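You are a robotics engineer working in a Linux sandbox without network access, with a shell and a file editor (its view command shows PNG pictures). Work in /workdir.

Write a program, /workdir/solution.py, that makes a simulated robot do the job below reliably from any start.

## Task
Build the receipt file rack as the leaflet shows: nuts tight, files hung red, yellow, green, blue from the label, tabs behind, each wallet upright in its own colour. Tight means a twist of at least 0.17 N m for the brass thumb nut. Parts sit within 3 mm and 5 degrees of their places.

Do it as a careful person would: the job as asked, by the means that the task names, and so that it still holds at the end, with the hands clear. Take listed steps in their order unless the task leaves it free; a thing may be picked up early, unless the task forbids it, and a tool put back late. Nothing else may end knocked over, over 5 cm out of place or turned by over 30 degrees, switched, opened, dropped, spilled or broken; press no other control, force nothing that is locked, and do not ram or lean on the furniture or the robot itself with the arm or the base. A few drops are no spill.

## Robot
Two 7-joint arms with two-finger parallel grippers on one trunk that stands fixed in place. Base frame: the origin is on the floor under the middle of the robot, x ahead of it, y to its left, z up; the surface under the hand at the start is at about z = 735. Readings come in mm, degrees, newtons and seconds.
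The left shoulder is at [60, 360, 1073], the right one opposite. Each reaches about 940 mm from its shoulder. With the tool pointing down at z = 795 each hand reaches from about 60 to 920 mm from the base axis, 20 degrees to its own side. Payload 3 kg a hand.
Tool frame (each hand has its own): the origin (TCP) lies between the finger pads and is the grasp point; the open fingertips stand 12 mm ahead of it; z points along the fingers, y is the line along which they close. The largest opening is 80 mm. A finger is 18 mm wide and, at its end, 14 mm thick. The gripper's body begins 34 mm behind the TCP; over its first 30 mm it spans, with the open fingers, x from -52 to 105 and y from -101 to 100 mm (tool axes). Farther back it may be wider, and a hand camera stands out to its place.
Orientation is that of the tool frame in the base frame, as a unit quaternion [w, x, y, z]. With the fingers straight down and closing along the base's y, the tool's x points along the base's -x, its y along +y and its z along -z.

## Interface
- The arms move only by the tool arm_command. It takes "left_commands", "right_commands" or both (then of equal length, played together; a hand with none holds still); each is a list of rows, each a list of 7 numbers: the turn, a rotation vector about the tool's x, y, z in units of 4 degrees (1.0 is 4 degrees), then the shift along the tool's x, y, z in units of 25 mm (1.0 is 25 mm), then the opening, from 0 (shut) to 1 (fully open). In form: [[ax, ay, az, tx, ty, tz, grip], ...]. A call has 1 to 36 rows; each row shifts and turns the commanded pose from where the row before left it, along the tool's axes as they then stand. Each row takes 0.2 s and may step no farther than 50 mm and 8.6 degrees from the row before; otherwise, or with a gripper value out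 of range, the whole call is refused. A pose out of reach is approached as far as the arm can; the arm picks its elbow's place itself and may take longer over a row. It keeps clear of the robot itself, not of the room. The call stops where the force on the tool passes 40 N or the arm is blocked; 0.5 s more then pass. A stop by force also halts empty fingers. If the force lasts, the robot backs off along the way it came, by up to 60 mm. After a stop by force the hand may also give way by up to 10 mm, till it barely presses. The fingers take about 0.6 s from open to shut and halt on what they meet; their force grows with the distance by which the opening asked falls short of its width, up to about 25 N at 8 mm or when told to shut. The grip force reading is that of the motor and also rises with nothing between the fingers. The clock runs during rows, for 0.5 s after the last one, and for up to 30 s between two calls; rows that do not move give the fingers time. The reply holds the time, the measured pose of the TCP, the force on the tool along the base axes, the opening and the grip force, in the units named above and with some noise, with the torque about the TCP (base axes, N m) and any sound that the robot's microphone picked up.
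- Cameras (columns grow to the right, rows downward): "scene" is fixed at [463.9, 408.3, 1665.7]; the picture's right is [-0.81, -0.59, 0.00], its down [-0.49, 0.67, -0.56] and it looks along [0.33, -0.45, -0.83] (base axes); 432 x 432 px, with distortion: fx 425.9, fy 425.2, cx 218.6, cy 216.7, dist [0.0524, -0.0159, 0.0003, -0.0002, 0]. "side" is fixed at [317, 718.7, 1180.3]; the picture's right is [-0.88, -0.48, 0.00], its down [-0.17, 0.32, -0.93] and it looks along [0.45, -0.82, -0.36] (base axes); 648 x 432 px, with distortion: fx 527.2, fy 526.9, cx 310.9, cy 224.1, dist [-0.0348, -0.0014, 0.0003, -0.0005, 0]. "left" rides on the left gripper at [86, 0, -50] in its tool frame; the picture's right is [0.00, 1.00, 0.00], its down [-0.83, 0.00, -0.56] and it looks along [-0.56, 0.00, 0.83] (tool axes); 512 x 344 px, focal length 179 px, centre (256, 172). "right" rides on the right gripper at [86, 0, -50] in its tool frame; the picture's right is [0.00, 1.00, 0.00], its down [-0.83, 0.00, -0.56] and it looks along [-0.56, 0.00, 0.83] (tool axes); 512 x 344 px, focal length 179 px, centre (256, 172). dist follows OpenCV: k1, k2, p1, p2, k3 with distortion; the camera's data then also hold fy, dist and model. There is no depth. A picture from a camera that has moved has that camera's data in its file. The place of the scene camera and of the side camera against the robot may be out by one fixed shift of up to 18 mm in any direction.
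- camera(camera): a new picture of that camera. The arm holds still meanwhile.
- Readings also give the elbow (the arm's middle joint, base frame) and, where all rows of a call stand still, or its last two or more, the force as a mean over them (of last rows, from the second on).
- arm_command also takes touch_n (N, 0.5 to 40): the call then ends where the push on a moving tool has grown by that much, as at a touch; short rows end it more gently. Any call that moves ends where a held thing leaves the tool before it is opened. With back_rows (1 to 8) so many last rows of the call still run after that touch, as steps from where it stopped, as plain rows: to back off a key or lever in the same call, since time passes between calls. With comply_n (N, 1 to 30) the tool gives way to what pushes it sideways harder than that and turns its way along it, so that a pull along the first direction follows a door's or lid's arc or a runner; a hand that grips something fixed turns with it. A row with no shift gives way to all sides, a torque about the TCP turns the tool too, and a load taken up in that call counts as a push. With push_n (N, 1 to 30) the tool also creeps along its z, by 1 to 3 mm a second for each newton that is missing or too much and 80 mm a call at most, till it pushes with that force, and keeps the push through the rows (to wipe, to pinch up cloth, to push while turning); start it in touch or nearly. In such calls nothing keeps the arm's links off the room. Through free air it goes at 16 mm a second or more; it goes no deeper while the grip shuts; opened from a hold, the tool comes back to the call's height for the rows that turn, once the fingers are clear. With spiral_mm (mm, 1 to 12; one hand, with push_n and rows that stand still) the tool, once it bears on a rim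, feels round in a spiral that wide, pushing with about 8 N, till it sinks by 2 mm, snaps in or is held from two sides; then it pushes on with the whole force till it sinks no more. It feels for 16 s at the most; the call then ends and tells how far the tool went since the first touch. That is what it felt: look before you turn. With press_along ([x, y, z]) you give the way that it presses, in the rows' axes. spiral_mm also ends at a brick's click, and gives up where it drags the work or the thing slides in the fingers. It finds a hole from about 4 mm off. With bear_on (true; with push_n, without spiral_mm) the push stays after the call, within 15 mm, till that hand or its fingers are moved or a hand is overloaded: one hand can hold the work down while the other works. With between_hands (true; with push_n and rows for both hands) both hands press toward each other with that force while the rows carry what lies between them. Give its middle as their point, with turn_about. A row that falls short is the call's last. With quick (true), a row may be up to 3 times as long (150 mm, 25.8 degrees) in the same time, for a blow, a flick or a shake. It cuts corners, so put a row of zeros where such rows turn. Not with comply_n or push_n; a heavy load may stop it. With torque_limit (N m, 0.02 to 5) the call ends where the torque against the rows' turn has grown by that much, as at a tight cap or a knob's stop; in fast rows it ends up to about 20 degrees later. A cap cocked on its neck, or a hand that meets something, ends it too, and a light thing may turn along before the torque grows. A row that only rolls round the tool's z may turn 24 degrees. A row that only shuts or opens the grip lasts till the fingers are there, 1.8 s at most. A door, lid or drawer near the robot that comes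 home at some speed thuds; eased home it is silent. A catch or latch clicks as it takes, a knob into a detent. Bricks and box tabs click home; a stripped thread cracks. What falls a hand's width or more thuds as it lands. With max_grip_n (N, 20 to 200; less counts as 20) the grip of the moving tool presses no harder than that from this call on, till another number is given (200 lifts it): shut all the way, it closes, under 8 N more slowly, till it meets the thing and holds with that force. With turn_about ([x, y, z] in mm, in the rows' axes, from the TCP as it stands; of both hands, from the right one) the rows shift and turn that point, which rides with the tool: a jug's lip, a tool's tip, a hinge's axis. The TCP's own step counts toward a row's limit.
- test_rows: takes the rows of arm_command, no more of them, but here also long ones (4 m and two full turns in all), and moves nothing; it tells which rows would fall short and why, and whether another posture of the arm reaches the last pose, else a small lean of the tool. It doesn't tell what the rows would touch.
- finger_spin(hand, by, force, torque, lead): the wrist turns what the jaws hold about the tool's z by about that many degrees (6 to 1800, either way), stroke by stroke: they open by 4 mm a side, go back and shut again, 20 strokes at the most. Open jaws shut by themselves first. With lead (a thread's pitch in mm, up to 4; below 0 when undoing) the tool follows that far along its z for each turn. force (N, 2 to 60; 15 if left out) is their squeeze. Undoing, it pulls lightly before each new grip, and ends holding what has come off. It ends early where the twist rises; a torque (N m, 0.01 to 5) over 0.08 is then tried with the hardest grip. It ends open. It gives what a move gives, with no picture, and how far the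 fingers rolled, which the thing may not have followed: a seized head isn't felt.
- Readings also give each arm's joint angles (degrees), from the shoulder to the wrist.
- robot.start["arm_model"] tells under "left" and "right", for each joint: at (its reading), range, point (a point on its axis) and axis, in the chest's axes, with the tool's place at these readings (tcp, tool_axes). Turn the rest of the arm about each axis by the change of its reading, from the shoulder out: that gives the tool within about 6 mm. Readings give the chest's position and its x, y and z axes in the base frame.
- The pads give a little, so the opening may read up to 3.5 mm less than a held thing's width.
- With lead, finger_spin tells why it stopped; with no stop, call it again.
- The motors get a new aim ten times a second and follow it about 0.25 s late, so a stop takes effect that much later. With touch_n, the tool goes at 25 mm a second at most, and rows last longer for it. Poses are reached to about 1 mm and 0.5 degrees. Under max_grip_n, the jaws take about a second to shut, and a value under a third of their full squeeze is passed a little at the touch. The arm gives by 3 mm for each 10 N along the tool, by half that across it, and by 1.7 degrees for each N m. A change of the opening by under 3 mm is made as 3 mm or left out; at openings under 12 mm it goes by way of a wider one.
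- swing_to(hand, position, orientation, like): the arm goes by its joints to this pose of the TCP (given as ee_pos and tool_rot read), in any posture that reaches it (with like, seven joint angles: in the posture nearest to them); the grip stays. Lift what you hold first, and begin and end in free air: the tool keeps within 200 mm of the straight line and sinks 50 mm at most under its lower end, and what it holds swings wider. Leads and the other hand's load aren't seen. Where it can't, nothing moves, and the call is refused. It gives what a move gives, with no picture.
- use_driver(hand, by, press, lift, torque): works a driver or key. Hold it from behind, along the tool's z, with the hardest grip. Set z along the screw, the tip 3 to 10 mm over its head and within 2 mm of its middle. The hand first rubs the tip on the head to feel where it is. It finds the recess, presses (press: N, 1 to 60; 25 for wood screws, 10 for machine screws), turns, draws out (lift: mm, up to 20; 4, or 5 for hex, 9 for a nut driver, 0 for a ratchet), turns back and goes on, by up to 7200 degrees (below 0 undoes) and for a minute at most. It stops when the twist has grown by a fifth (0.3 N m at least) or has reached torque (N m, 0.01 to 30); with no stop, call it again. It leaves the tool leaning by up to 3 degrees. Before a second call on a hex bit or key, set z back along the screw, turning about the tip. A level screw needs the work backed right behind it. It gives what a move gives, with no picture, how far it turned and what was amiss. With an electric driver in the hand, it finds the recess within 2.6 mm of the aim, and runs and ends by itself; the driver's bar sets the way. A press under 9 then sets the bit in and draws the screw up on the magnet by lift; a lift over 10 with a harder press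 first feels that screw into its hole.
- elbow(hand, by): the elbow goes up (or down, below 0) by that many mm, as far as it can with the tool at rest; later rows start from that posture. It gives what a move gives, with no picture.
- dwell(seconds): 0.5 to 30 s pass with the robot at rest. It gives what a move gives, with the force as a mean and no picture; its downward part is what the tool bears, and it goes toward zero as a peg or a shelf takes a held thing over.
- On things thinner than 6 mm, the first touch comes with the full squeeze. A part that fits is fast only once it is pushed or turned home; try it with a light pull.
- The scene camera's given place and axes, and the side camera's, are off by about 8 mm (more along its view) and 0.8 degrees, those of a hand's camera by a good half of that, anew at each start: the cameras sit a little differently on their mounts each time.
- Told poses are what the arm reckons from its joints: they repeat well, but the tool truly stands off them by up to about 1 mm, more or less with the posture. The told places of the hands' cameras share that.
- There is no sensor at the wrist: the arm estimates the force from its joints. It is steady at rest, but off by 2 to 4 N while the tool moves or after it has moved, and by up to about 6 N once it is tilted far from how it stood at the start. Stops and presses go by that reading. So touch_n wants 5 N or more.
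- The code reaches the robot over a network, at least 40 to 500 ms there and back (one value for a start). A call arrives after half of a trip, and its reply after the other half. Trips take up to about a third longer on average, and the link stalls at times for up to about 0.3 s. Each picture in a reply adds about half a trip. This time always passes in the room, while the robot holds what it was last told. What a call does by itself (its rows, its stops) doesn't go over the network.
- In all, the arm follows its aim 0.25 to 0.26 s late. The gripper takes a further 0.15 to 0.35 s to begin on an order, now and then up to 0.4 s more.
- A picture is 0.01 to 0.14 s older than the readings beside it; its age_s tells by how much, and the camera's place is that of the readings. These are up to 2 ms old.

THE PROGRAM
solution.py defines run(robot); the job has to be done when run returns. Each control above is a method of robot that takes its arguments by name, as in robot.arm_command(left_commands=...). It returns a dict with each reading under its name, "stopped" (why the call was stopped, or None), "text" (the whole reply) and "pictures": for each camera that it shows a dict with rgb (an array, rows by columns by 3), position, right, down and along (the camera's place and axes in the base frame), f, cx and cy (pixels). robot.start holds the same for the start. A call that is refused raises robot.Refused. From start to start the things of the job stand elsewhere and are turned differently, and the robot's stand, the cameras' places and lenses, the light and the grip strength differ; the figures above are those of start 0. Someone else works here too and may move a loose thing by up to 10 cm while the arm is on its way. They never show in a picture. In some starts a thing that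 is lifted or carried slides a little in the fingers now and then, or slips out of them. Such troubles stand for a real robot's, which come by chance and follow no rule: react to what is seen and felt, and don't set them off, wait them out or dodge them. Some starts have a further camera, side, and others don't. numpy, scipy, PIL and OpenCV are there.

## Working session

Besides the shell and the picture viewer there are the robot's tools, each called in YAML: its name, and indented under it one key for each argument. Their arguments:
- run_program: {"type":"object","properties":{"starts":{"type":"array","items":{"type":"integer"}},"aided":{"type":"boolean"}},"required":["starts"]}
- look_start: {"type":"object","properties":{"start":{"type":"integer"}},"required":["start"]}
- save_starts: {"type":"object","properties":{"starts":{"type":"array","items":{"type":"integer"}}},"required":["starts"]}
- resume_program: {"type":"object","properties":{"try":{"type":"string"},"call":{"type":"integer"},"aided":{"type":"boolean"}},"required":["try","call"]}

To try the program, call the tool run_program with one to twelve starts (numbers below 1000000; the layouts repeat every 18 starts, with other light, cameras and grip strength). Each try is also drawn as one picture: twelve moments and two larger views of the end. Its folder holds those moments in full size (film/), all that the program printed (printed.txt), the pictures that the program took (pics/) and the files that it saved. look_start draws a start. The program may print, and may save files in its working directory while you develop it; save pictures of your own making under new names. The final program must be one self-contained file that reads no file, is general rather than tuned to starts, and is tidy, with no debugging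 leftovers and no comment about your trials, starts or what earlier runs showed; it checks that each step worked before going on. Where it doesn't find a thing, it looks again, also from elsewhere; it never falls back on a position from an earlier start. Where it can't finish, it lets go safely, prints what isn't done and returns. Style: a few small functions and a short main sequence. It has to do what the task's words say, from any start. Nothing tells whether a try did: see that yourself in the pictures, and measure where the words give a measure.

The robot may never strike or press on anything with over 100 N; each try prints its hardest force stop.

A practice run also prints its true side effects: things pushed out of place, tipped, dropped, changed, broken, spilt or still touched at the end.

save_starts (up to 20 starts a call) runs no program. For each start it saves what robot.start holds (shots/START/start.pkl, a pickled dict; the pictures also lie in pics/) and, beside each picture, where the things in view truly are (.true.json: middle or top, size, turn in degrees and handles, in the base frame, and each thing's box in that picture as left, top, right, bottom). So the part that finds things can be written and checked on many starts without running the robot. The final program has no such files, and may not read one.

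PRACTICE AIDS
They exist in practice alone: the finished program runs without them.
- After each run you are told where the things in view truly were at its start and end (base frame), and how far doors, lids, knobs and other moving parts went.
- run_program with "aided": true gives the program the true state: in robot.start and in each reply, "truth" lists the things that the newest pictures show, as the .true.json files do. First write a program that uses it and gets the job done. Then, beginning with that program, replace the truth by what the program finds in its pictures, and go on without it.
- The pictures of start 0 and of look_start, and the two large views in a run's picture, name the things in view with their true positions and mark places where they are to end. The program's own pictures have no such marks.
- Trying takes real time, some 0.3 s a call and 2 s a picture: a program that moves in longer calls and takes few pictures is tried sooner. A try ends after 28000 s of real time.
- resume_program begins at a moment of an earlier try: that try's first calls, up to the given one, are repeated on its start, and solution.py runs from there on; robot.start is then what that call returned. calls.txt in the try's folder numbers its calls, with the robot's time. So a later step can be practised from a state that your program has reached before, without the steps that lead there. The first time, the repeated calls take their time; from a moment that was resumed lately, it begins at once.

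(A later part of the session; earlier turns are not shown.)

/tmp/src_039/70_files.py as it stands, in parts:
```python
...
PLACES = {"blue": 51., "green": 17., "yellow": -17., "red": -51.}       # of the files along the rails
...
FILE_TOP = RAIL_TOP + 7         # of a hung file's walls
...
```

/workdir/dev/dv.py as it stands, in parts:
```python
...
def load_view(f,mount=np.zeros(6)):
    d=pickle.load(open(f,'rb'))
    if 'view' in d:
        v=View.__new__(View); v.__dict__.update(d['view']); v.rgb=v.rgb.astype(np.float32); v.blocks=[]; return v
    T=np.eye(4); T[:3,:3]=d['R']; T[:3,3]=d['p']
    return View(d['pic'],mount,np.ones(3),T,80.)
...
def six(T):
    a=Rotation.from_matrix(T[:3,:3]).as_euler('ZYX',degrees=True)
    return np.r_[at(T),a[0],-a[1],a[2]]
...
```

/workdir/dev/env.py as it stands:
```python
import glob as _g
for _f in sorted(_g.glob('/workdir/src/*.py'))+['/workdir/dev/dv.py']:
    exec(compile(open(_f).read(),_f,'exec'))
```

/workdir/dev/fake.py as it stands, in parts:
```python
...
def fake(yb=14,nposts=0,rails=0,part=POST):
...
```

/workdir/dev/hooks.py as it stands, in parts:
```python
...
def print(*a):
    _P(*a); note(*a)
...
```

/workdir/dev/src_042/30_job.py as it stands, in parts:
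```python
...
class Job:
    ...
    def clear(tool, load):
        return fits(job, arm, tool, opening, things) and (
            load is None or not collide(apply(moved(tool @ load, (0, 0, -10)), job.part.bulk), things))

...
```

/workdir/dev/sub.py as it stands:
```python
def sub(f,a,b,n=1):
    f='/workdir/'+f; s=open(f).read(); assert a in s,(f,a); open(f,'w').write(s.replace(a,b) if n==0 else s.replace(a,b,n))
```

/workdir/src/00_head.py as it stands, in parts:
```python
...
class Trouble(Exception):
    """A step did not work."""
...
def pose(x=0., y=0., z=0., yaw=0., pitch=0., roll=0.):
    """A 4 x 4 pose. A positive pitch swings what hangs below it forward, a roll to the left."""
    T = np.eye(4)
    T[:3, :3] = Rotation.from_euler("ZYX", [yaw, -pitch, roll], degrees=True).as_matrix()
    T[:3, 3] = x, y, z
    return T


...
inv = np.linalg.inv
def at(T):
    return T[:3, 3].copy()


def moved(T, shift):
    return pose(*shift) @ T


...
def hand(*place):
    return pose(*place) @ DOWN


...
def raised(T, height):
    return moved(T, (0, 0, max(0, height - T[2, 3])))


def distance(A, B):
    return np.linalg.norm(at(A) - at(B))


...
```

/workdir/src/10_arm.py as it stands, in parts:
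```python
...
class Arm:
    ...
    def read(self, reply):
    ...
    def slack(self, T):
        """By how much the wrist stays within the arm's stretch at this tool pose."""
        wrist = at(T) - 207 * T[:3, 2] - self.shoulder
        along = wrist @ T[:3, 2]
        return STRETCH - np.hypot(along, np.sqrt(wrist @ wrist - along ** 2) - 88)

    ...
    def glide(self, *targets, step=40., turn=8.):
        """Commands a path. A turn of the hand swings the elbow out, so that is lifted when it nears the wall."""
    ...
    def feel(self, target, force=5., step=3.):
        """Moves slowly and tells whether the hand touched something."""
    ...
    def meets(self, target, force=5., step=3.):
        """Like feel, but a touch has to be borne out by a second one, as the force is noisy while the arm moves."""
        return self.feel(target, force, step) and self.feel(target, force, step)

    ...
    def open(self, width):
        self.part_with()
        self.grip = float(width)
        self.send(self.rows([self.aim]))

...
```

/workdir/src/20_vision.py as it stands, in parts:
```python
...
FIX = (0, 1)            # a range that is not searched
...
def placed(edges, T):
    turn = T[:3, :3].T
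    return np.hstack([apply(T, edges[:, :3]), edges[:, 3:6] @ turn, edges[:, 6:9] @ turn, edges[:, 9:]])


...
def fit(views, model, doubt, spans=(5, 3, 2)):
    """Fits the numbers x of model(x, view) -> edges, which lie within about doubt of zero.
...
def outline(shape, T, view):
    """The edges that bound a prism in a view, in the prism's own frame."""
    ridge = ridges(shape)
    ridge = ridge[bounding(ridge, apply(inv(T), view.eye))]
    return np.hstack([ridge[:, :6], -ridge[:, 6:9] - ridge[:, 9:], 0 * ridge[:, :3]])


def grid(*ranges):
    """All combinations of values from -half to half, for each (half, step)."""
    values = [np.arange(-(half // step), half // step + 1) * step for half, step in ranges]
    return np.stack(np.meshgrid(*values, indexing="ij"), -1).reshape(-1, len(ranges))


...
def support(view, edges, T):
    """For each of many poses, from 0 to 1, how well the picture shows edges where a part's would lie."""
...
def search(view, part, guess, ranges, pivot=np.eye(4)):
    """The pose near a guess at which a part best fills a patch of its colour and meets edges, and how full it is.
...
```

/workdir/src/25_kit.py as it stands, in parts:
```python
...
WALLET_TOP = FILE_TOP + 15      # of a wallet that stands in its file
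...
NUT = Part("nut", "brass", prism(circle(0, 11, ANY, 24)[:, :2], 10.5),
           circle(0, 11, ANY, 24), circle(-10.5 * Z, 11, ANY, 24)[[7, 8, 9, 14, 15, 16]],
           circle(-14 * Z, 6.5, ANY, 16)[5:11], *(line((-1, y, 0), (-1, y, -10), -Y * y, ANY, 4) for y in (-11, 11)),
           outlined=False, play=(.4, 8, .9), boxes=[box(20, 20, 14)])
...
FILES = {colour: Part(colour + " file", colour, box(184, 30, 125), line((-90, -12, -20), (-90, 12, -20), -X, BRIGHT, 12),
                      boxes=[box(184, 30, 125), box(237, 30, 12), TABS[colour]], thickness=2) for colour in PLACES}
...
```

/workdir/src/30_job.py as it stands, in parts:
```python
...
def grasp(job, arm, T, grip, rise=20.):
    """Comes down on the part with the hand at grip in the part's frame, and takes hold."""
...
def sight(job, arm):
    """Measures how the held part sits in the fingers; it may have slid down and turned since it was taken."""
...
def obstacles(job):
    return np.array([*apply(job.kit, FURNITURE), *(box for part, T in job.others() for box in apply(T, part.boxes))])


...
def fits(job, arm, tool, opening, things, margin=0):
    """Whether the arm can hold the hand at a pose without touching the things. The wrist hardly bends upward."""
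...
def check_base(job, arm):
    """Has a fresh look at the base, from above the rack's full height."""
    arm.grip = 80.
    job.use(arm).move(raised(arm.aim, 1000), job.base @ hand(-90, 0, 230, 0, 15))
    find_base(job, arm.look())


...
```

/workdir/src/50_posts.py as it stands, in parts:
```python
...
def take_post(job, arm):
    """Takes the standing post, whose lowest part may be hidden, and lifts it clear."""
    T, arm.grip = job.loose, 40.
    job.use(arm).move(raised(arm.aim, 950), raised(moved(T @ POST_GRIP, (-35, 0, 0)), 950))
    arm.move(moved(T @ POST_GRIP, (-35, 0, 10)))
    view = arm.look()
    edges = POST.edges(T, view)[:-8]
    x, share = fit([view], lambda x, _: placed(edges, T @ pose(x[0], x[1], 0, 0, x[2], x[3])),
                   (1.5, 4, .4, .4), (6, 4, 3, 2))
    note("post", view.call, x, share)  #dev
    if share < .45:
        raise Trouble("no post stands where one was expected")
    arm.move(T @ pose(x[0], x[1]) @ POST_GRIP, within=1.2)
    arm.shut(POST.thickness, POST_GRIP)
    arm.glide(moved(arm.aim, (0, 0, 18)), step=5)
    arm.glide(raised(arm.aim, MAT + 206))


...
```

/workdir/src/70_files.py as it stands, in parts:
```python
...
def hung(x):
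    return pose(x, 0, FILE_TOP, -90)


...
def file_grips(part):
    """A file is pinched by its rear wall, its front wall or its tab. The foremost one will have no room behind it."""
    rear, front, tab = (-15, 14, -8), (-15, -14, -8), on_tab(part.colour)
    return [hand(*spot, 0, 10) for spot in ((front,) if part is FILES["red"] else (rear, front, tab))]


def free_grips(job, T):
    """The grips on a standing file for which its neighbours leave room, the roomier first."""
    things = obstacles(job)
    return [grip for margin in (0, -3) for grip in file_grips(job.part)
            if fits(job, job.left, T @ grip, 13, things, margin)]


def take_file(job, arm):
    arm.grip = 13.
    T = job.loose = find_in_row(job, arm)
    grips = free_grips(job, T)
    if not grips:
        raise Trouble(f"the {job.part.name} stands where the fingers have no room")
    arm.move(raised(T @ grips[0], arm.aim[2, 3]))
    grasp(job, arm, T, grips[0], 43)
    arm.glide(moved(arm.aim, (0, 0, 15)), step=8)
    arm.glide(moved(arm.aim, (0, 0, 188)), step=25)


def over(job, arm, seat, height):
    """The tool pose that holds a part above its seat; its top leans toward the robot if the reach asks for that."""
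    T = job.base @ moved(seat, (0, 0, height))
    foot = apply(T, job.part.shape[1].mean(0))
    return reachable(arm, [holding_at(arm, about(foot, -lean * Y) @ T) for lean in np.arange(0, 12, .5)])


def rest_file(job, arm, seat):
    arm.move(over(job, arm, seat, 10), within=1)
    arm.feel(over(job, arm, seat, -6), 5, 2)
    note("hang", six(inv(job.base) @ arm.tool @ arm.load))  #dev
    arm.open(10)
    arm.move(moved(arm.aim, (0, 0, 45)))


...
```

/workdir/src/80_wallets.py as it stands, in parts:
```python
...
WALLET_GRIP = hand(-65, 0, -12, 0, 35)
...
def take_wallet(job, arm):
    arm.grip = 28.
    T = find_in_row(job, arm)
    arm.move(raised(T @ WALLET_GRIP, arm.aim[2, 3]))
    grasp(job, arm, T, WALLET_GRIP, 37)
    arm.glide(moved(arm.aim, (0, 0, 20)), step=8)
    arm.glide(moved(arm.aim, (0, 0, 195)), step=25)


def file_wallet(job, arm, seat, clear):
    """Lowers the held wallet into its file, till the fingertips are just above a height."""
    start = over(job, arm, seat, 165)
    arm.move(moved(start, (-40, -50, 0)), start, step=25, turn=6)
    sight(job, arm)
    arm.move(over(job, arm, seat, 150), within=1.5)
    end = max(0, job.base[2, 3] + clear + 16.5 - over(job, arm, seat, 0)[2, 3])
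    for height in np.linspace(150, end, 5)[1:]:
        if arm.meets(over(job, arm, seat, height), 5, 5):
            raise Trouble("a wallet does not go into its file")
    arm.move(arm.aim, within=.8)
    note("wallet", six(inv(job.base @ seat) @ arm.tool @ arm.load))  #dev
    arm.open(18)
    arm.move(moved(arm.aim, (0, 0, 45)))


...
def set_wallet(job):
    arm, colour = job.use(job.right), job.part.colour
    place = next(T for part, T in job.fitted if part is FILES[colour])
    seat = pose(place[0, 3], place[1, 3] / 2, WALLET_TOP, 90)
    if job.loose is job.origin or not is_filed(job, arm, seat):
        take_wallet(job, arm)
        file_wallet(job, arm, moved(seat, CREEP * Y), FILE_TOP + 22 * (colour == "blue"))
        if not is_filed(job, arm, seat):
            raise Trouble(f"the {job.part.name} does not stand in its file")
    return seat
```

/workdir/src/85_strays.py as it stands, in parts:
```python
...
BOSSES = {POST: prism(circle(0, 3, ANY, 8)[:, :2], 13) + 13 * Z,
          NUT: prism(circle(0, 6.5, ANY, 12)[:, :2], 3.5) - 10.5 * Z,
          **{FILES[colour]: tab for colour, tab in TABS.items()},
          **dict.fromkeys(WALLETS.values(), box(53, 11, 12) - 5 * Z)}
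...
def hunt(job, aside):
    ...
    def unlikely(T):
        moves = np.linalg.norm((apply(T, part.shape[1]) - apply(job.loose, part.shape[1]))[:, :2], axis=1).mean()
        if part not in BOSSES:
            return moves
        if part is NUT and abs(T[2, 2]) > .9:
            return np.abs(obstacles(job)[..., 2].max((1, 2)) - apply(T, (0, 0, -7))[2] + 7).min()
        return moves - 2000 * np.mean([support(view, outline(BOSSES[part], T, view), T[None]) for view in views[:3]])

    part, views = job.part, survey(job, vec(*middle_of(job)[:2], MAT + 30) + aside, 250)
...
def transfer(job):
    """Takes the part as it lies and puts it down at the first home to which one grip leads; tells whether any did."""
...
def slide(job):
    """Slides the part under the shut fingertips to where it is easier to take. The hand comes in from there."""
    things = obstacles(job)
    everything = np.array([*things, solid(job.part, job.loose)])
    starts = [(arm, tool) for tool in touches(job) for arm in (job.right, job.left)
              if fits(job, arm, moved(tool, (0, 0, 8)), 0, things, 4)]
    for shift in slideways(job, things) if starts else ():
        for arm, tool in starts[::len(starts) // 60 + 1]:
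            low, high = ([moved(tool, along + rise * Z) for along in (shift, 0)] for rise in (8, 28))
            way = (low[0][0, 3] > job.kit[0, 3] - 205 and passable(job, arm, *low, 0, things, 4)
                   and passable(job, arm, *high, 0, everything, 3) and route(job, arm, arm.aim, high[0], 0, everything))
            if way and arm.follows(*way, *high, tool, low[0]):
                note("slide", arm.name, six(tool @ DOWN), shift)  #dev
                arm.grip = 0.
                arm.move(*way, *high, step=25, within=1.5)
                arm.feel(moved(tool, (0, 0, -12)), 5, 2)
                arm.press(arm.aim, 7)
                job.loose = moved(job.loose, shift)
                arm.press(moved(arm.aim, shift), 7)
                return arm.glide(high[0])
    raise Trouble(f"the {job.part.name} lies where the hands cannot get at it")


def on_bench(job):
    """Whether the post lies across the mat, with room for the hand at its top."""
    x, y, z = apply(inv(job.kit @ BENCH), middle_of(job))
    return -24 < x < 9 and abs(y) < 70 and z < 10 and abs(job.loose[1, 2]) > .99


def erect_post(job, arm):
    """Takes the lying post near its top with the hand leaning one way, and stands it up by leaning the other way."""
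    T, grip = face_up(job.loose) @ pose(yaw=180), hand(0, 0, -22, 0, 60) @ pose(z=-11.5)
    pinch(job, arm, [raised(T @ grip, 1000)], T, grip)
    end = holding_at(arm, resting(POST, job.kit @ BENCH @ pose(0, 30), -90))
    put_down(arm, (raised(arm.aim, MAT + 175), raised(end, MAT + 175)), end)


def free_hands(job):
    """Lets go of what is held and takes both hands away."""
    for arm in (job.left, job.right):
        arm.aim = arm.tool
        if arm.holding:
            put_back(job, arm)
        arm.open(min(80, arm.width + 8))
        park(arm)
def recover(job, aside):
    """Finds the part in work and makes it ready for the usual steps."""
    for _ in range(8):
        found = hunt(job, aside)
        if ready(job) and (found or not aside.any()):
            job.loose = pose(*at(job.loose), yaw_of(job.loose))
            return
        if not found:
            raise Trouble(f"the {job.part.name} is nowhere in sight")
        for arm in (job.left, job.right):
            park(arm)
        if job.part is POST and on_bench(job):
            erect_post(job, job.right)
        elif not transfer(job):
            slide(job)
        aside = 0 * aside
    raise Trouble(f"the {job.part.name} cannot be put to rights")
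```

```bash
cd /workdir && cp -r src /tmp/src_bak_1030 && cat > /tmp/g.py <<'E'
exec(open('/workdir/dev/fake.py').read())
for yb in (-86,-36,14,64):
    job=fake(yb,part=FILES['green']); arm=job.left; out=[]
    for g in ((-15,14,-8),(-15,-14,-8)):
        arm.load=inv(hand(*g,0,10))
        out.append([round(arm.slack(over(job,arm,hung(-45),h))) for h in (157,170,180)]+[round(six(over(job,arm,hung(-45),h)@arm.load)[5],1) for h in (157,170,180)])
        out.append([round(arm.slack(job.kit@pose(-5,y,103+215)@hand(*g,0,10))) for y in (207,405)])
    print(yb,out)
    arm=job.right; arm.load=inv(WALLET_GRIP)
    for x in (51,17):
        seat=pose(x,0,WALLET_TOP,90)
        print('   ',x,[(round(arm.slack(over(job,arm,seat,h))),round(six(over(job,arm,seat,h)@arm.load)[5],1), round(arm.slack(moved(over(job,arm,seat,h),(-40,-50,10))))) for h in (150,165,175)],[round(arm.slack(job.kit@pose(10,y,114+225)@WALLET_GRIP)) for y in (-245,-401)])
E
python3 /tmp/g.py; grep -h LOST runs/06*/log.txt | sed 's/  */ /g' | grep "file\|wallet" | cut -c1-170 | tail -20
```

```text
-86 [[7, 6, 5, np.float64(2.5), np.float64(3.0), np.float64(3.5)], [57, 91], [18, 14, 12, np.float64(0.0), np.float64(0.0), np.float64(0.0)], [48, 90]]
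    51 [(21, np.float64(0.0), 61), (17, np.float64(0.0), 57), (15, np.float64(0.0), 54)] [205, 192]
    17 [(54, np.float64(0.0), 94), (50, np.float64(0.0), 90), (47, np.float64(0.0), 87)] [205, 192]
-36 [[18, 14, 11, np.float64(0.0), np.float64(0.0), np.float64(0.0)], [71, 91], [42, 38, 35, np.float64(0.0), np.float64(0.0), np.float64(0.0)], [63, 92]]
    51 [(14, np.float64(0.0), 57), (10, np.float64(0.0), 53), (8, np.float64(0.0), 50)] [201, 201]
    17 [(46, np.float64(0.0), 90), (43, np.float64(0.0), 86), (40, np.float64(0.0), 83)] [201, 201]
14 [[38, 34, 31, np.float64(0.0), np.float64(0.0), np.float64(0.0)], [81, 88], [63, 59, 56, np.float64(0.0), np.float64(0.0), np.float64(0.0)], [75, 90]]
    51 [(6, np.float64(-0.5), 52), (5, np.float64(-1.0), 51), (5, np.float64(-1.5), 51)] [192, 205]
    17 [(36, np.float64(0.0), 82), (32, np.float64(0.0), 78), (30, np.float64(0.0), 75)] [192, 205]
64 [[55, 52, 49, np.float64(0.0), np.float64(0.0), np.float64(0.0)], [88, 81], [81, 77, 73, np.float64(0.0), np.float64(0.0), np.float64(0.0)], [84, 85]]
    51 [(6, np.float64(-3.5), 56), (6, np.float64(-4.0), 54), (6, np.float64(-4.5), 54)] [180, 205]
    17 [(22, np.float64(0.0), 71), (19, np.float64(0.0), 67), (16, np.float64(0.0), 65)] [180, 205]
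[873] LOST green file [793.38 172.31 981.76 -0.01 0.1 -0.11] 0.0 after 2.3 [ -0.4 0.1 112.8]
[683] LOST blue file [ 795.06 301.63 1060.85 0.11 -0.24 -0.01] 0.0 after 3.2 [ -0.2 0.2 193.1]
[941] LOST green file [794.49 121.67 968.17 -0.11 -0.13 0.01] 0.0 after 2.5 [-0.3 0.1 98.2]
[873] LOST green file [796.33 172.13 979.74 0.22 -0.02 -0.13] 0.0 after 2.5 [ 0.2 0.5 111.1]
[899] LOST red file [796.84 289.12 975.81 0.12 0.21 0.1 ] 0.0 after 2.6 [ -0.8 -0.4 106.7]
[1136] LOST green wallet [ 807.23 -180.84 1095.2 18.38 -0.15 -0.22] 0.0 after 5.7 [ 1. 27.7 215.7]
```

```bash
cd /workdir && cat > /tmp/e.py <<'E'
exec(open('/workdir/dev/sub.py').read())
f='src/70_files.py'
sub(f,'''    """The grips on a standing file for which its neighbours leave room, the roomier first."""
    things = obstacles(job)
    return [grip for margin in (0, -3) for grip in file_grips(job.part)
            if fits(job, job.left, T @ grip, 13, things, margin)]
''','''    """The grips on a standing file for which its neighbours leave room."""
    things = obstacles(job)
    return [grip for grip in file_grips(job.part) if fits(job, job.left, T @ grip, 13, things, -2.5)]
''')
sub(f,'(0, 0, 188)','(0, 0, 208)')
s=open(f).read()
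s=s[:s.index('def rest_file')]+'''def lower(job, arm, seat, heights):
    """Lowers the held part through some heights above its seat. If it meets something, it is lifted out again."""
    for _ in range(2):
        sight(job, arm)
        arm.move(over(job, arm, seat, heights[0]), within=1.5)
        if not any(arm.meets(over(job, arm, seat, height), 5, 5) for height in heights[1:]):
            return
        arm.move(over(job, arm, seat, heights[0] + 15), step=10)
    arm.move(moved(arm.aim, (-60, 0, 0)))
    raise Trouble(f"the {job.part.name} meets something on its way down")


def rest_file(job, arm, seat):
    arm.move(over(job, arm, seat, 10), within=1)
    arm.feel(over(job, arm, seat, -6), 5, 2)
    note("hang", six(inv(job.base) @ arm.tool @ arm.load))  #dev
    arm.open(10)
    arm.move(moved(arm.aim, (0, 0, 45)))


def rehang_file(job, arm, T, seat):
    """Lifts a file that hangs off its place and lets it down again."""
    grip, arm.grip = file_grips(job.part)[0], 10.
    arm.move(raised(T @ grip, arm.aim[2, 3]))
    grasp(job, arm, T, grip, 45)
    arm.glide(moved(arm.aim, (0, 0, 10)), step=5)
    rest_file(job, arm, seat)


def see_file(job, arm, part, x):
    """The pose, on the base, of a file that hangs near x. The hooks at either end may stand on top of their rail."""
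    def refined(cocked):
        guess = job.base @ hung(x) @ pose(z=3 * abs(cocked), pitch=1.6 * cocked)
        T, full = search(view, part, guess, [(4, 2), (36, 2), FIX, (4, 2), FIX])
        edges = part.edges(T, view)
        error, share = fit([view], lambda x, _: placed(edges, T @ pose(*x)), (2, 2, .05, 2, .05, .3), (3, 2, 1.5))
        note("file", part.name, view.call, six(inv(job.base) @ T @ pose(*error)), full, share)  #dev
        return share + .07 * (cocked == 0), full, inv(job.base) @ T @ pose(*error)

    arm.move(raised(arm.aim, 975), job.base @ hand(x - 20, 0, FILE_TOP + 65, 0, 33))
    view = arm.look()
    share, full, T = max(map(refined, (-1, 0, 1)), key=lambda fit: fit[0])
    if full < .6 or share < .35:
        raise Trouble(f"the {part.name} does not hang on the rails")
    return T


def push_file(job, arm, part, T):
    """Slides a hung file back along the rails to its place with the tips of the open fingers, and returns its pose."""
    def touching(x, y=0):
        return job.base @ hand(x - 30, y, FILE_TOP - 1, 0, 30)

    place, arm.grip = PLACES[part.colour], 80.
    end = place - 1
    for _ in range(5):
        if T[0, 3] > place - .8:
            return T
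        arm.move(moved(touching(T[0, 3] - 10), (0, 0, 50)), touching(T[0, 3] - 10), within=1.5)
        arm.feel(touching(end, -T[1, 3]), 8, 4)
        reached = at(inv(job.base) @ arm.tool)[0] + 30
        arm.glide(touching(reached - 12, -T[1, 3]))
        T = see_file(job, arm, part, reached)
        end = min(end + place - T[0, 3], end + 2.5)
    raise Trouble(f"the {part.name} does not slide to its place")


def set_file(job):
    """Hangs the file at the front, where the arm reaches, and pushes it back to its place."""
    arm, place, (behind, T) = job.left, PLACES[job.part.colour], job.fitted[-1]
    front = hung(min(place - .5, -45))
    check_base(job, arm)
    if job.loose[2, 3] < job.base[2, 3] + FILE_TOP - 20:
        if job.loose is not job.origin and behind in FILES.values():
            job.fitted[-1] = behind, push_file(job, arm, behind, see_file(job, arm, behind, T[0, 3]))
        take_file(job, arm)
        arm.move(over(job, arm, front, 170), step=25, turn=6)
        lower(job, arm, front, (152, 80, 10))
        rest_file(job, arm, front)
    for _ in range(6):
        T = see_file(job, arm, job.part, at(inv(job.base) @ job.loose)[0])
        seated = T[2, 3] < FILE_TOP + 1.5 and abs(T[1, 3]) < 2.5 - (place < -45) and T[0, 3] < place + 1.3
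        if seated or T[0, 3] > -35:
            return push_file(job, arm, job.part, T)
        rehang_file(job, arm, job.base @ T, front)
    raise Trouble(f"the {job.part.name} does not settle on the rails")


'''
open(f,'w').write(s)
f='src/80_wallets.py'
sub(f,'(0, 0, 195)','(0, 0, 218)')
sub(f,'''    start = over(job, arm, seat, 165)
    arm.move(moved(start, (-40, -50, 0)), start, step=25, turn=6)
    sight(job, arm)
    arm.move(over(job, arm, seat, 150), within=1.5)
    end = max(0, job.base[2, 3] + clear + 16.5 - over(job, arm, seat, 0)[2, 3])
    for height in np.linspace(150, end, 5)[1:]:
        if arm.meets(over(job, arm, seat, height), 5, 5):
            raise Trouble("a wallet does not go into its file")
''','''    start = over(job, arm, seat, 172)
    arm.move(moved(start, (-40, -50, 0)), start, step=25, turn=6)
    lower(job, arm, seat, (150, 115, 80, 45))
    end = max(0, job.base[2, 3] + clear + 16.5 - over(job, arm, seat, 0)[2, 3])
    arm.meets(over(job, arm, seat, end), 5, 5)
''')
sub(f,'seat = pose(place[0, 3], place[1, 3] / 2, WALLET_TOP, 90)','seat = pose((place[0, 3] + PLACES[colour]) / 2 - .2, place[1, 3] / 2, WALLET_TOP, 90)')
E
python3 /tmp/e.py; cat > /tmp/h2.py <<'E'
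exec(open('/workdir/dev/env.py').read())
import re,time
def rows(run):
    L=open(f'runs/{run}/log.txt').read().split('\n'); part=None; base=None
    for l in L:
        m=re.search(r'locate (\w+) file',l)
        if m: part=FILES[m[1]]
        m=re.search(r'\] base \d+ \[(.*?)\]',l)
        if m: base=pose(*map(float,m[1].split()))
        m=re.search(r'\] file (\d+) \[(.*?)\] (\S+) (\S+)',l)
        if m: yield part,base,int(m[1]),np.array(m[2].split(),float),float(m[4])
class A:
    aim=np.eye(4)
    def move(s,*a): pass
    def look(s): return s.v
class J: pass
got=[]
def note(*a): got.append(f'{a[-1]:.2f} {a[3][:2].round(1)}')
for run in sys.argv[1:]:
    for part,base,n,p,sh in rows('068_start'+run):
        a=A(); a.v=load_view(f'runs/068_start{run}/v{n}.pkl'); a.v.call=n; j=J(); j.base=base; got.clear(); t=time.time()
        try: T=see_file(j,a,part,p[0]+1); r=at(T).round(1)
        except Trouble as e: r='X'
        print(run,n,part.name[:3],p[:2],sh,'|',' | '.join(got),'=>',r,round(time.time()-t,1))
E
(python3 /tmp/h2.py 113 112 115 > /tmp/o1 & python3 /tmp/h2.py 117 119 120 121 > /tmp/o2; wait); cat /tmp/o1 /tmp/o2 | sed 's/  */ /g'
```

```text
113 702 blu [-41.29 0.67] 0.37 | 0.38 [-42.1 -0.7] | 0.34 [-41.5 1.9] | 0.72 [-43.2 4.2] => [-43.2 4.2 151.9] 0.2
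113 708 blu [53.19 4.98] 0.44 | 0.42 [53.3 1.5] | 0.40 [53.8 4.4] | 0.72 [52.7 6.5] => [ 52.7 6.5 151.8] 0.2
113 735 gre [-40.69 3.45] 0.46 | 0.38 [-41.8 -2.5] | 0.40 [-40.5 2. ] | 0.68 [-42.5 3.3] => [-42.5 3.3 151.9] 0.2
113 748 gre [-43.67 -2.17] 0.67 | 0.36 [-44.2 -4.7] | 0.71 [-43.7 -1.9] | 0.45 [-44. 0.3] => [-43.7 -1.9 149. ] 0.2
113 761 gre [-43.72 0.44] 0.68 | 0.41 [-44.5 -2.3] | 0.70 [-43.7 0.6] | 0.36 [-44.3 3. ] => [-43.7 0.6 149. ] 0.2
113 767 gre [17.65 1.04] 0.73 | 0.47 [16.9 -1.5] | 0.74 [17.7 1. ] | 0.42 [17.1 3.4] => [ 17.7 1. 149. ] 0.2
113 794 yel [-42.28 1.52] 0.75 | 0.47 [-43. -1.3] | 0.79 [-42.2 1.2] | 0.43 [-42.7 3.2] => [-42.2 1.2 149. ] 0.2
113 800 yel [-16.2 0.79] 0.66 | 0.42 [-16.8 -2.1] | 0.76 [-16.2 0.4] | 0.49 [-17. 3.3] => [-16.2 0.4 149. ] 0.2
113 827 red [-49.5 0.16] 0.64 | 0.52 [-49.4 -2.4] | 0.66 [-49.5 -0.1] | 0.49 [-49.8 2.1] => [-49.5 -0.1 149. ] 0.2
112 746 blu [-44.97 2.04] 0.7 | 0.40 [-45.2 -0.6] | 0.70 [-45. 1.8] | 0.45 [-45. 4.3] => [-45. 1.8 149. ] 0.2
112 759 blu [-43.48 -1.39] 0.69 | 0.40 [-44. -4.] | 0.67 [-43.6 -1.7] | 0.46 [-43.9 0.3] => [-43.6 -1.7 149. ] 0.2
112 765 blu [52.91 -1.44] 0.65 | 0.41 [51.7 -4.2] | 0.65 [52.9 -1.4] | 0.41 [51.7 1.2] => [ 52.9 -1.4 149. ] 0.2
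112 792 gre [-44.26 -1.03] 0.62 | 0.36 [-45.1 -3.1] | 0.61 [-44.2 -0.9] | 0.38 [-45. 1.1] => [-44.2 -0.9 149. ] 0.2
112 798 gre [18.64 -0.55] 0.68 | 0.48 [17.7 -3.3] | 0.67 [18.6 -0.6] | 0.49 [18. 1.7] => [ 18.6 -0.6 149. ] 0.2
112 826 yel [-43.45 1.16] 0.73 | 0.42 [-44.1 -1.2] | 0.72 [-43.4 1. ] | 0.40 [-44. 3.1] => [-43.4 1. 149. ] 0.2
112 832 yel [-16.65 0.74] 0.71 | 0.46 [-17.4 -2. ] | 0.73 [-16.6 0.4] | 0.42 [-17.7 3.3] => [-16.6 0.4 149. ] 0.2
112 861 red [-51.72 -0.57] 0.59 | 0.53 [-52.1 -2.4] | 0.58 [-51.7 -0.3] | 0.45 [-52.4 1.7] => [-51.7 -0.3 149. ] 0.2
115 679 blu [-45.18 2.37] 0.58 | 0.42 [-45.9 -0. ] | 0.58 [-45.2 2.1] | 0.47 [-45.7 4.1] => [-45.2 2.1 149. ] 0.2
115 691 blu [-45.71 -0.28] 0.61 | 0.39 [-46.7 -2.6] | 0.60 [-45.7 -0.5] | 0.50 [-46.4 1.6] => [-45.7 -0.5 149. ] 0.2
115 697 blu [50.46 -1.46] 0.58 | 0.37 [49.4 -4.3] | 0.58 [50.5 -1.7] | 0.40 [49.4 0.3] => [ 50.5 -1.7 149. ] 0.2
115 724 gre [-45.58 -2.15] 0.58 | 0.34 [-46.3 -1.5] | 0.56 [-45.6 -2.4] | 0.37 [-46.4 -0.1] => [-45.6 -2.4 149. ] 0.2
115 736 gre [-45.23 -0.33] 0.56 | 0.28 [-45.3 -0.9] | 0.56 [-45.2 -0.2] | 0.42 [-46.1 1.6] => [-45.2 -0.2 149. ] 0.2
115 742 gre [17.31 -1.7 ] 0.66 | 0.30 [15.9 -6.6] | 0.55 [17.2 -3.7] | 0.42 [16.2 0. ] => [ 17.2 -3.7 149. ] 0.2
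115 769 yel [-45.33 -0.74] 0.68 | 0.44 [-46.4 -3. ] | 0.69 [-45.3 -0.8] | 0.41 [-46.1 1.2] => [-45.3 -0.8 149. ] 0.2
115 775 yel [-17.22 -0.57] 0.72 | 0.43 [-18.4 -3.7] | 0.70 [-17.2 -0.9] | 0.42 [-18.1 1.5] => [-17.2 -0.9 149. ] 0.2
117 826 blu [-44.47 2.79] 0.61 | 0.43 [-45.6 -0.1] | 0.55 [-44.4 2.4] | 0.46 [-45.1 4.3] => [-44.4 2.4 149. ] 0.2
117 838 blu [-44.4 0.02] 0.6 | 0.45 [-45.1 -2.7] | 0.61 [-44.5 -0.6] | 0.54 [-44.9 1.2] => [-44.5 -0.6 149. ] 0.2
117 844 blu [51.98 -0.49] 0.57 | 0.38 [50.6 -3.8] | 0.55 [52. -0.6] | 0.50 [50.9 1.9] => [ 52. -0.6 149. ] 0.2
117 873 gre [-42.27 -0.61] 0.59 | 0.58 [-44.2 -3.6] | 0.51 [-43.1 0.1] | 0.40 [-44.3 1.6] => [-43.1 0.1 149. ] 0.2
117 879 gre [17.54 -0.39] 0.61 | 0.45 [16.3 -3.4] | 0.67 [17.6 -0.8] | 0.50 [17.2 1.3] => [ 17.6 -0.8 149. ] 0.2
117 906 yel [-43.88 -0.23] 0.68 | 0.44 [-44.9 -2.6] | 0.69 [-43.9 -0.5] | 0.45 [-44.7 1.3] => [-43.9 -0.5 149. ] 0.2
117 912 yel [-16.36 -0.54] 0.77 | 0.48 [-17.8 -3.3] | 0.75 [-16.4 -0.7] | 0.42 [-17.1 1.8] => [-16.4 -0.7 149. ] 0.2
117 939 red [-51. -0.74] 0.69 | 0.45 [-51.8 -2.9] | 0.70 [-51. -0.8] | 0.47 [-51.8 1.4] => [-51. -0.8 149. ] 0.2
119 1020 blu [-45.77 1.7 ] 0.73 | 0.47 [-46.1 -0.7] | 0.73 [-45.8 1.6] | 0.45 [-46.1 3.7] => [-45.8 1.6 149. ] 0.2
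119 1027 blu [51.53 1.96] 0.65 | 0.45 [51. -1.1] | 0.71 [51.5 1.6] | 0.43 [50.7 4.9] => [ 51.5 1.6 149. ] 0.2
119 1054 gre [-44.78 1.55] 0.69 | 0.47 [-45.4 -0.7] | 0.69 [-44.8 1.6] | 0.33 [-45.3 3.8] => [-44.8 1.6 149. ] 0.2
119 1060 gre [17.19 1.25] 0.75 | 0.53 [16.8 -1.7] | 0.75 [17.2 1.2] | 0.44 [16.4 3.7] => [ 17.2 1.2 149. ] 0.2
119 1089 yel [-43.5 0.41] 0.71 | 0.41 [-43.9 -1.7] | 0.72 [-43.5 0.3] | 0.37 [-43.8 2.1] => [-43.5 0.3 149. ] 0.2
119 1095 yel [-16.27 -0.1 ] 0.64 | 0.44 [-16.7 -2.2] | 0.75 [-16.2 0.1] | 0.43 [-17.1 2.9] => [-16.2 0.1 149. ] 0.2
119 1122 red [-50.75 -0.07] 0.63 | 0.50 [-51.1 -2.4] | 0.63 [-50.7 0.2] | 0.48 [-51.3 2.3] => [-50.7 0.2 149. ] 0.2
120 666 blu [-45.8 0.96] 0.69 | 0.42 [-46. -2.] | 0.72 [-45.9 0.6] | 0.46 [-46.3 2.7] => [-45.9 0.6 149. ] 0.2
120 672 blu [50.63 -0.39] 0.68 | 0.43 [49.7 -3.5] | 0.68 [50.6 -0.4] | 0.42 [49.8 2.2] => [ 50.6 -0.4 149. ] 0.2
120 701 gre [-46.52 0.71] 0.55 | 0.36 [-46.7 0.6] | 0.55 [-46.5 0.7] | 0.28 [-46.9 1. ] => [-46.5 0.7 149. ] 0.2
120 707 gre [15.86 1.59] 0.58 | 0.37 [15.3 -1.8] | 0.58 [15.8 1.1] | 0.38 [15. 1.8] => [ 15.8 1.1 149. ] 0.2
120 736 yel [-45.3 -0.95] 0.72 | 0.42 [-46.2 -3. ] | 0.71 [-45.3 -0.9] | 0.37 [-45.9 1. ] => [-45.3 -0.9 149. ] 0.2
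120 742 yel [-18.1 -1.03] 0.76 | 0.45 [-18.8 -3.1] | 0.76 [-18.1 -1. ] | 0.45 [-19.1 1.6] => [-18.1 -1. 149. ] 0.2
120 769 red [-51.3 -0.47] 0.63 | 0.48 [-51.7 -2.6] | 0.60 [-51.3 -0.4] | 0.45 [-51.7 1.7] => [-51.3 -0.4 149. ] 0.2
121 770 blu [-43.82 0.72] 0.68 | 0.40 [-44.7 -1.7] | 0.72 [-43.9 0.3] | 0.46 [-44.2 2.4] => [-43.9 0.3 149. ] 0.2
121 776 blu [51.43 1.23] 0.71 | 0.42 [50.7 -2.1] | 0.72 [51.6 0.9] | 0.42 [50.5 3.5] => [ 51.6 0.9 149. ] 0.2
121 804 gre [-42.12 0.91] 0.68 | 0.41 [-43. -1.5] | 0.68 [-42.1 0.8] | 0.37 [-42.8 3.1] => [-42.1 0.8 149. ] 0.2
121 810 gre [17.88 0.71] 0.62 | 0.48 [16.9 -2.2] | 0.62 [17.9 0.5] | 0.46 [17.6 2.7] => [ 17.9 0.5 149. ] 0.2
121 837 yel [-43.88 0.51] 0.72 | 0.42 [-44.7 -1.7] | 0.72 [-43.9 0.4] | 0.40 [-44.6 2.5] => [-43.9 0.4 149. ] 0.2
121 843 yel [-15.73 -0. ] 0.75 | 0.41 [-16.6 -2.4] | 0.75 [-15.8 0. ] | 0.44 [-16.9 3. ] => [-15.8 0. 149. ] 0.2
121 870 red [-51.8 0.29] 0.58 | 0.45 [-52.2 -1.9] | 0.59 [-51.8 0.2] | 0.49 [-52.3 2.1] => [-51.8 0.2 149. ] 0.2
```

```bash
cd /workdir && cat > /tmp/e.py <<'E'
exec(open('/workdir/dev/sub.py').read())
f='src/70_files.py'
sub(f,'''    def refined(cocked):
        guess = job.base @ hung(x) @ pose(z=3 * abs(cocked), pitch=1.6 * cocked)
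        T, full = search(view, part, guess, [(4, 2), (36, 2), FIX, (4, 2), FIX])
        edges = part.edges(T, view)
        error, share = fit([view], lambda x, _: placed(edges, T @ pose(*x)), (2, 2, .05, 2, .05, .3), (3, 2, 1.5))
        note("file", part.name, view.call, six(inv(job.base) @ T @ pose(*error)), full, share)  #dev
        return share + .07 * (cocked == 0), full, inv(job.base) @ T @ pose(*error)

    arm.move(raised(arm.aim, 975), job.base @ hand(x - 20, 0, FILE_TOP + 65, 0, 33))
    view = arm.look()
    share, full, T = max(map(refined, (-1, 0, 1)), key=lambda fit: fit[0])
''','''    def refined(along, across, cocked):
        T = found @ pose(along, across, 3 * abs(cocked), 0, 1.6 * cocked)
        edges = part.edges(T, view)
        error, share = fit([view], lambda x, _: placed(edges, T @ pose(*x)), (2, 2, .05, 2, .05, .3), (3, 2, 1.5))
        return share + .07 * (cocked == 0), inv(job.base) @ T @ pose(*error)

    arm.move(raised(arm.aim, 975), job.base @ hand(x - 20, 0, FILE_TOP + 65, 0, 33))
    view = arm.look()
    found, full = search(view, part, job.base @ hung(x), [(4, 2), (36, 2), FIX, (4, 2), FIX])
    share, T = max((refined(*start) for start in grid((2, 2), (1.5, 1.5), (1, 1))), key=lambda fit: fit[0])
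    note("file", part.name, view.call, six(T), full, share)  #dev
''')
sub(f,'share < .35','share < .45')
f='src/85_strays.py'
sub(f,'''        return moves - 2000 * np.mean([support(view, outline(BOSSES[part], T, view), T[None]) for view in views[:3]])
''','''        boss = np.mean([support(view, outline(BOSSES[part], T, view), T[None]) for view in views[:3]])
        return moves + 500 * (T[2, 2] < -.9) - 2000 * boss
''')
sub(f,'''    """Slides the part under the shut fingertips to where it is easier to take. The hand comes in from there."""''',
'''    """Slides the part under the shut fingertips to where it is easier to take, and tells whether there was a way."""''')
sub(f,'''                return arm.glide(high[0])
    raise Trouble(f"the {job.part.name} lies where the hands cannot get at it")
''','''                arm.glide(high[0])
                return True
    return False


def rake(job):
    """Sweeps a nut out from among the standing files with the end of the nearest one, and tells whether it was there."""
    arm, (x, y, z) = job.left, at(inv(job.kit) @ job.loose)
    if job.part is not NUT or x < -150 or not 195 < y < 440 or z > 10:
        return False
    part, T = min((kept for kept in job.stock if kept[0] in FILES.values()), key=lambda kept: distance(kept[1], job.loose))
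    tool, (ahead, aside, _) = moved(T @ file_grips(part)[0], 2 * Z), at(job.loose) - at(T)
    back, out, aside = max(0, ahead + 110), ahead - x - 55, aside - np.clip(aside, -6, 6)
    note("rake", part.name, back, out, aside)  #dev
    arm.grip = 13.
    arm.move(raised(tool, arm.aim[2, 3]), moved(tool, 40 * Z), within=1.5)
    if arm.meets(tool, 5, 5):
        raise Trouble(f"the fingers came down on the {part.name}")
    arm.open(0)
    arm.glide(*(moved(tool, (*shift, 2)) for shift in ((0, 0), (back, 0), (back, aside), (out, aside), (0, 0))), tool, step=8)
    arm.open(13)
    arm.glide(moved(tool, 45 * Z))
    job.loose = moved(job.loose, X * (-158 - x))
    return True
''')
sub(f,'''        elif not transfer(job):
            slide(job)
''','''        elif not (transfer(job) or slide(job) or rake(job)):
            raise Trouble(f"the {job.part.name} lies where the hands cannot get at it")
''')
E
python3 /tmp/e.py; sed -i 's/def note(\*a): got.append.*/def note(*a): got.append(f"{a[-1]:.2f}")/' /tmp/h2.py; (python3 /tmp/h2.py 113 112 115 > /tmp/o1 & python3 /tmp/h2.py 117 119 120 121 > /tmp/o2; wait); cat /tmp/o1 /tmp/o2 | sed 's/  */ /g' | cut -c1-80 | paste - - ; sed -n '/checkpoint 13/,$p' runs/068_start122/log.txt | sed 's/  */ /g' | cut -c1-150 | head -24
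```

```text
113 702 blu [-41.29 0.67] 0.37 | 0.72 => [-43.1 4.1 152. ] 0.2	113 708 blu [53.19 4.98] 0.44 | 0.70 => [ 52.8 6.4 152. ] 0.2
113 735 gre [-40.69 3.45] 0.46 | 0.68 => [-42.4 3.2 151.9] 0.2	113 748 gre [-43.67 -2.17] 0.67 | 0.81 => [-43.7 -2. 149. ] 0.2
113 761 gre [-43.72 0.44] 0.68 | 0.79 => [-43.7 0.7 149. ] 0.2	113 767 gre [17.65 1.04] 0.73 | 0.81 => [ 17.7 1. 149. ] 0.2
113 794 yel [-42.28 1.52] 0.75 | 0.86 => [-42.2 1.2 149. ] 0.2	113 800 yel [-16.2 0.79] 0.66 | 0.84 => [-16.2 0.4 149. ] 0.2
113 827 red [-49.5 0.16] 0.64 | 0.73 => [-49.5 0. 149. ] 0.2	112 746 blu [-44.97 2.04] 0.7 | 0.77 => [-45. 1.9 149. ] 0.2
112 759 blu [-43.48 -1.39] 0.69 | 0.74 => [-43.6 -1.6 149. ] 0.2	112 765 blu [52.91 -1.44] 0.65 | 0.72 => [ 52.9 -1.3 149. ] 0.2
112 792 gre [-44.26 -1.03] 0.62 | 0.69 => [-44.3 -0.9 149. ] 0.2	112 798 gre [18.64 -0.55] 0.68 | 0.74 => [ 18.6 -0.6 149. ] 0.2
112 826 yel [-43.45 1.16] 0.73 | 0.79 => [-43.4 1. 149. ] 0.2	112 832 yel [-16.65 0.74] 0.71 | 0.80 => [-16.7 0.5 149. ] 0.2
112 861 red [-51.72 -0.57] 0.59 | 0.65 => [-51.7 -0.3 149. ] 0.2	115 679 blu [-45.18 2.37] 0.58 | 0.65 => [-45.2 2.1 149. ] 0.2
115 691 blu [-45.71 -0.28] 0.61 | 0.67 => [-45.8 -0.4 149. ] 0.2	115 697 blu [50.46 -1.46] 0.58 | 0.65 => [ 50.5 -1.6 149. ] 0.2
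115 724 gre [-45.58 -2.15] 0.58 | 0.64 => [-45.6 -2.4 149. ] 0.2	115 736 gre [-45.23 -0.33] 0.56 | 0.64 => [-45.3 -0.2 149. ] 0.2
115 742 gre [17.31 -1.7 ] 0.66 | 0.69 => [ 17.3 -1.9 149. ] 0.2	115 769 yel [-45.33 -0.74] 0.68 | 0.76 => [-45.4 -0.8 149. ] 0.2
115 775 yel [-17.22 -0.57] 0.72 | 0.78 => [-17.2 -0.9 149. ] 0.2	117 826 blu [-44.47 2.79] 0.61 | 0.64 => [-44.4 2.3 149. ] 0.2
117 838 blu [-44.4 0.02] 0.6 | 0.69 => [-44.6 -0.7 149. ] 0.2	117 844 blu [51.98 -0.49] 0.57 | 0.63 => [ 52. -0.6 149. ] 0.2
117 873 gre [-42.27 -0.61] 0.59 | 0.63 => [-41.9 1.3 149. ] 0.2	117 879 gre [17.54 -0.39] 0.61 | 0.76 => [ 17.6 -0.8 149. ] 0.2
117 906 yel [-43.88 -0.23] 0.68 | 0.77 => [-43.9 -0.5 149. ] 0.2	117 912 yel [-16.36 -0.54] 0.77 | 0.82 => [-16.4 -0.7 149. ] 0.2
117 939 red [-51. -0.74] 0.69 | 0.77 => [-51. -0.8 149. ] 0.2	119 1020 blu [-45.77 1.7 ] 0.73 | 0.80 => [-45.8 1.7 149. ] 0.2
119 1027 blu [51.53 1.96] 0.65 | 0.78 => [ 51.5 1.7 149. ] 0.2	119 1054 gre [-44.78 1.55] 0.69 | 0.76 => [-44.8 1.7 149. ] 0.2
119 1060 gre [17.19 1.25] 0.75 | 0.83 => [ 17.2 1.3 149. ] 0.2	119 1089 yel [-43.5 0.41] 0.71 | 0.79 => [-43.5 0.4 149. ] 0.2
119 1095 yel [-16.27 -0.1 ] 0.64 | 0.83 => [-16.2 0.2 149. ] 0.2	119 1122 red [-50.75 -0.07] 0.63 | 0.70 => [-50.8 0.2 149. ] 0.2
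120 666 blu [-45.8 0.96] 0.69 | 0.80 => [-45.9 0.7 149. ] 0.2	120 672 blu [50.63 -0.39] 0.68 | 0.76 => [ 50.6 -0.4 149. ] 0.2
120 701 gre [-46.52 0.71] 0.55 | 0.65 => [-46.6 0.8 149. ] 0.2	120 707 gre [15.86 1.59] 0.58 | 0.73 => [ 15.9 0.6 149. ] 0.2
120 736 yel [-45.3 -0.95] 0.72 | 0.78 => [-45.3 -0.9 149. ] 0.2	120 742 yel [-18.1 -1.03] 0.76 | 0.83 => [-18.1 -1. 149. ] 0.2
120 769 red [-51.3 -0.47] 0.63 | 0.70 => [-51.5 -3.4 149. ] 0.2	121 770 blu [-43.82 0.72] 0.68 | 0.79 => [-43.9 0.4 149. ] 0.2
121 776 blu [51.43 1.23] 0.71 | 0.79 => [ 51.6 0.9 149. ] 0.2	121 804 gre [-42.12 0.91] 0.68 | 0.75 => [-42.2 0.9 149. ] 0.2
121 810 gre [17.88 0.71] 0.62 | 0.70 => [ 17.8 0.5 149. ] 0.2	121 837 yel [-43.88 0.51] 0.72 | 0.79 => [-43.9 0.4 149. ] 0.2
121 843 yel [-15.73 -0. ] 0.75 | 0.82 => [-15.8 0.1 149. ] 0.2	121 870 red [-51.8 0.29] 0.58 | 0.66 => [-51.8 0.2 149. ] 0.2
[548] == checkpoint 13 call 548 t 1043.0
[550] swing right [ 0.08 -0.07 0.28] 0.28 [-0.2, -19.9, 1.6, 144.6, 0.8, 55.2, 1.1]
[553] base 553 [771.81 12.72 765.94 -0.01] 1.0
[557] locate nut 557 [629.85 378.19 758. 0.12] 0.96 0.77
[560] locate nut 560 [630.39 378.44 758. 0.1 ] 1.0 0.98
[562] l 4 touch_n=5 at [630.2 378.7 760.25] err [-0.18 0.29 -0.23] [-0.1 0.1 -0. ] f [-1.6 -0.2 -1. ] t [-0.06 -0.08 0.13] w 29.4 
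[563] the near right nut: the grip closed to 0.0 mm on a part of 22 mm
[563] where shut:238 <- grasp:654 <- take_nut:1093 <- fetch_nut:1104 <- set_nut:1222 <- attempt:1790
[563] REPORT left [630. 379. 760. 0. 25. -0.] False
[563] REPORT right [ 480. -350. 1040. -0. 0. 0.] False
[564] TRUTH []
[567] swing left [ 0. -0.2 -0.25] 0.26 [0.3, -20.0, 1.1, 144.9, 0.3, 55.0, 1.1]
[577] match nut [571, 574, 577] [680.35 367.21 753.07 -23.25 -0.35 -0.9 ] 0.95 0.94 0.9
[586] match nut [580, 583, 586, 571, 574, 577] [680.35 367.02 752.91 -21.42 0.2 0.46] 0.97 0.96 0.94
[586] flips [0.16 0.16 3.66 3.66]
[586] hunted nut [680.32 366.99 758.16 -6.42 0.31 0.4 ] 0.5
[588] swing left [ 0.2 0. -0.25] 0.23 [-0.1, -19.9, 1.4, 144.7, 0.6, 55.2, 1.0]
[588] the near right nut: the nut lies where the hands cannot get at it
[588] where slide:1703 <- recover:1744 <- attempt:1789
[588] REPORT left [ 480. 350. 1040. 0. -0. 0.] False
[588] REPORT right [ 480. -350. 1040. -0. -0. 0.] False
[589] TRUTH []
[600] match nut [594, 597, 600] [680.28 367.17 753.83 5.04 0.02 -0.29] 0.99 0.99 0.76
[609] match nut [603, 606, 609, 594, 597, 600] [680.51 366.96 752.84 4.65 0.85 -0.97] 0.99 0.98 0.87
```

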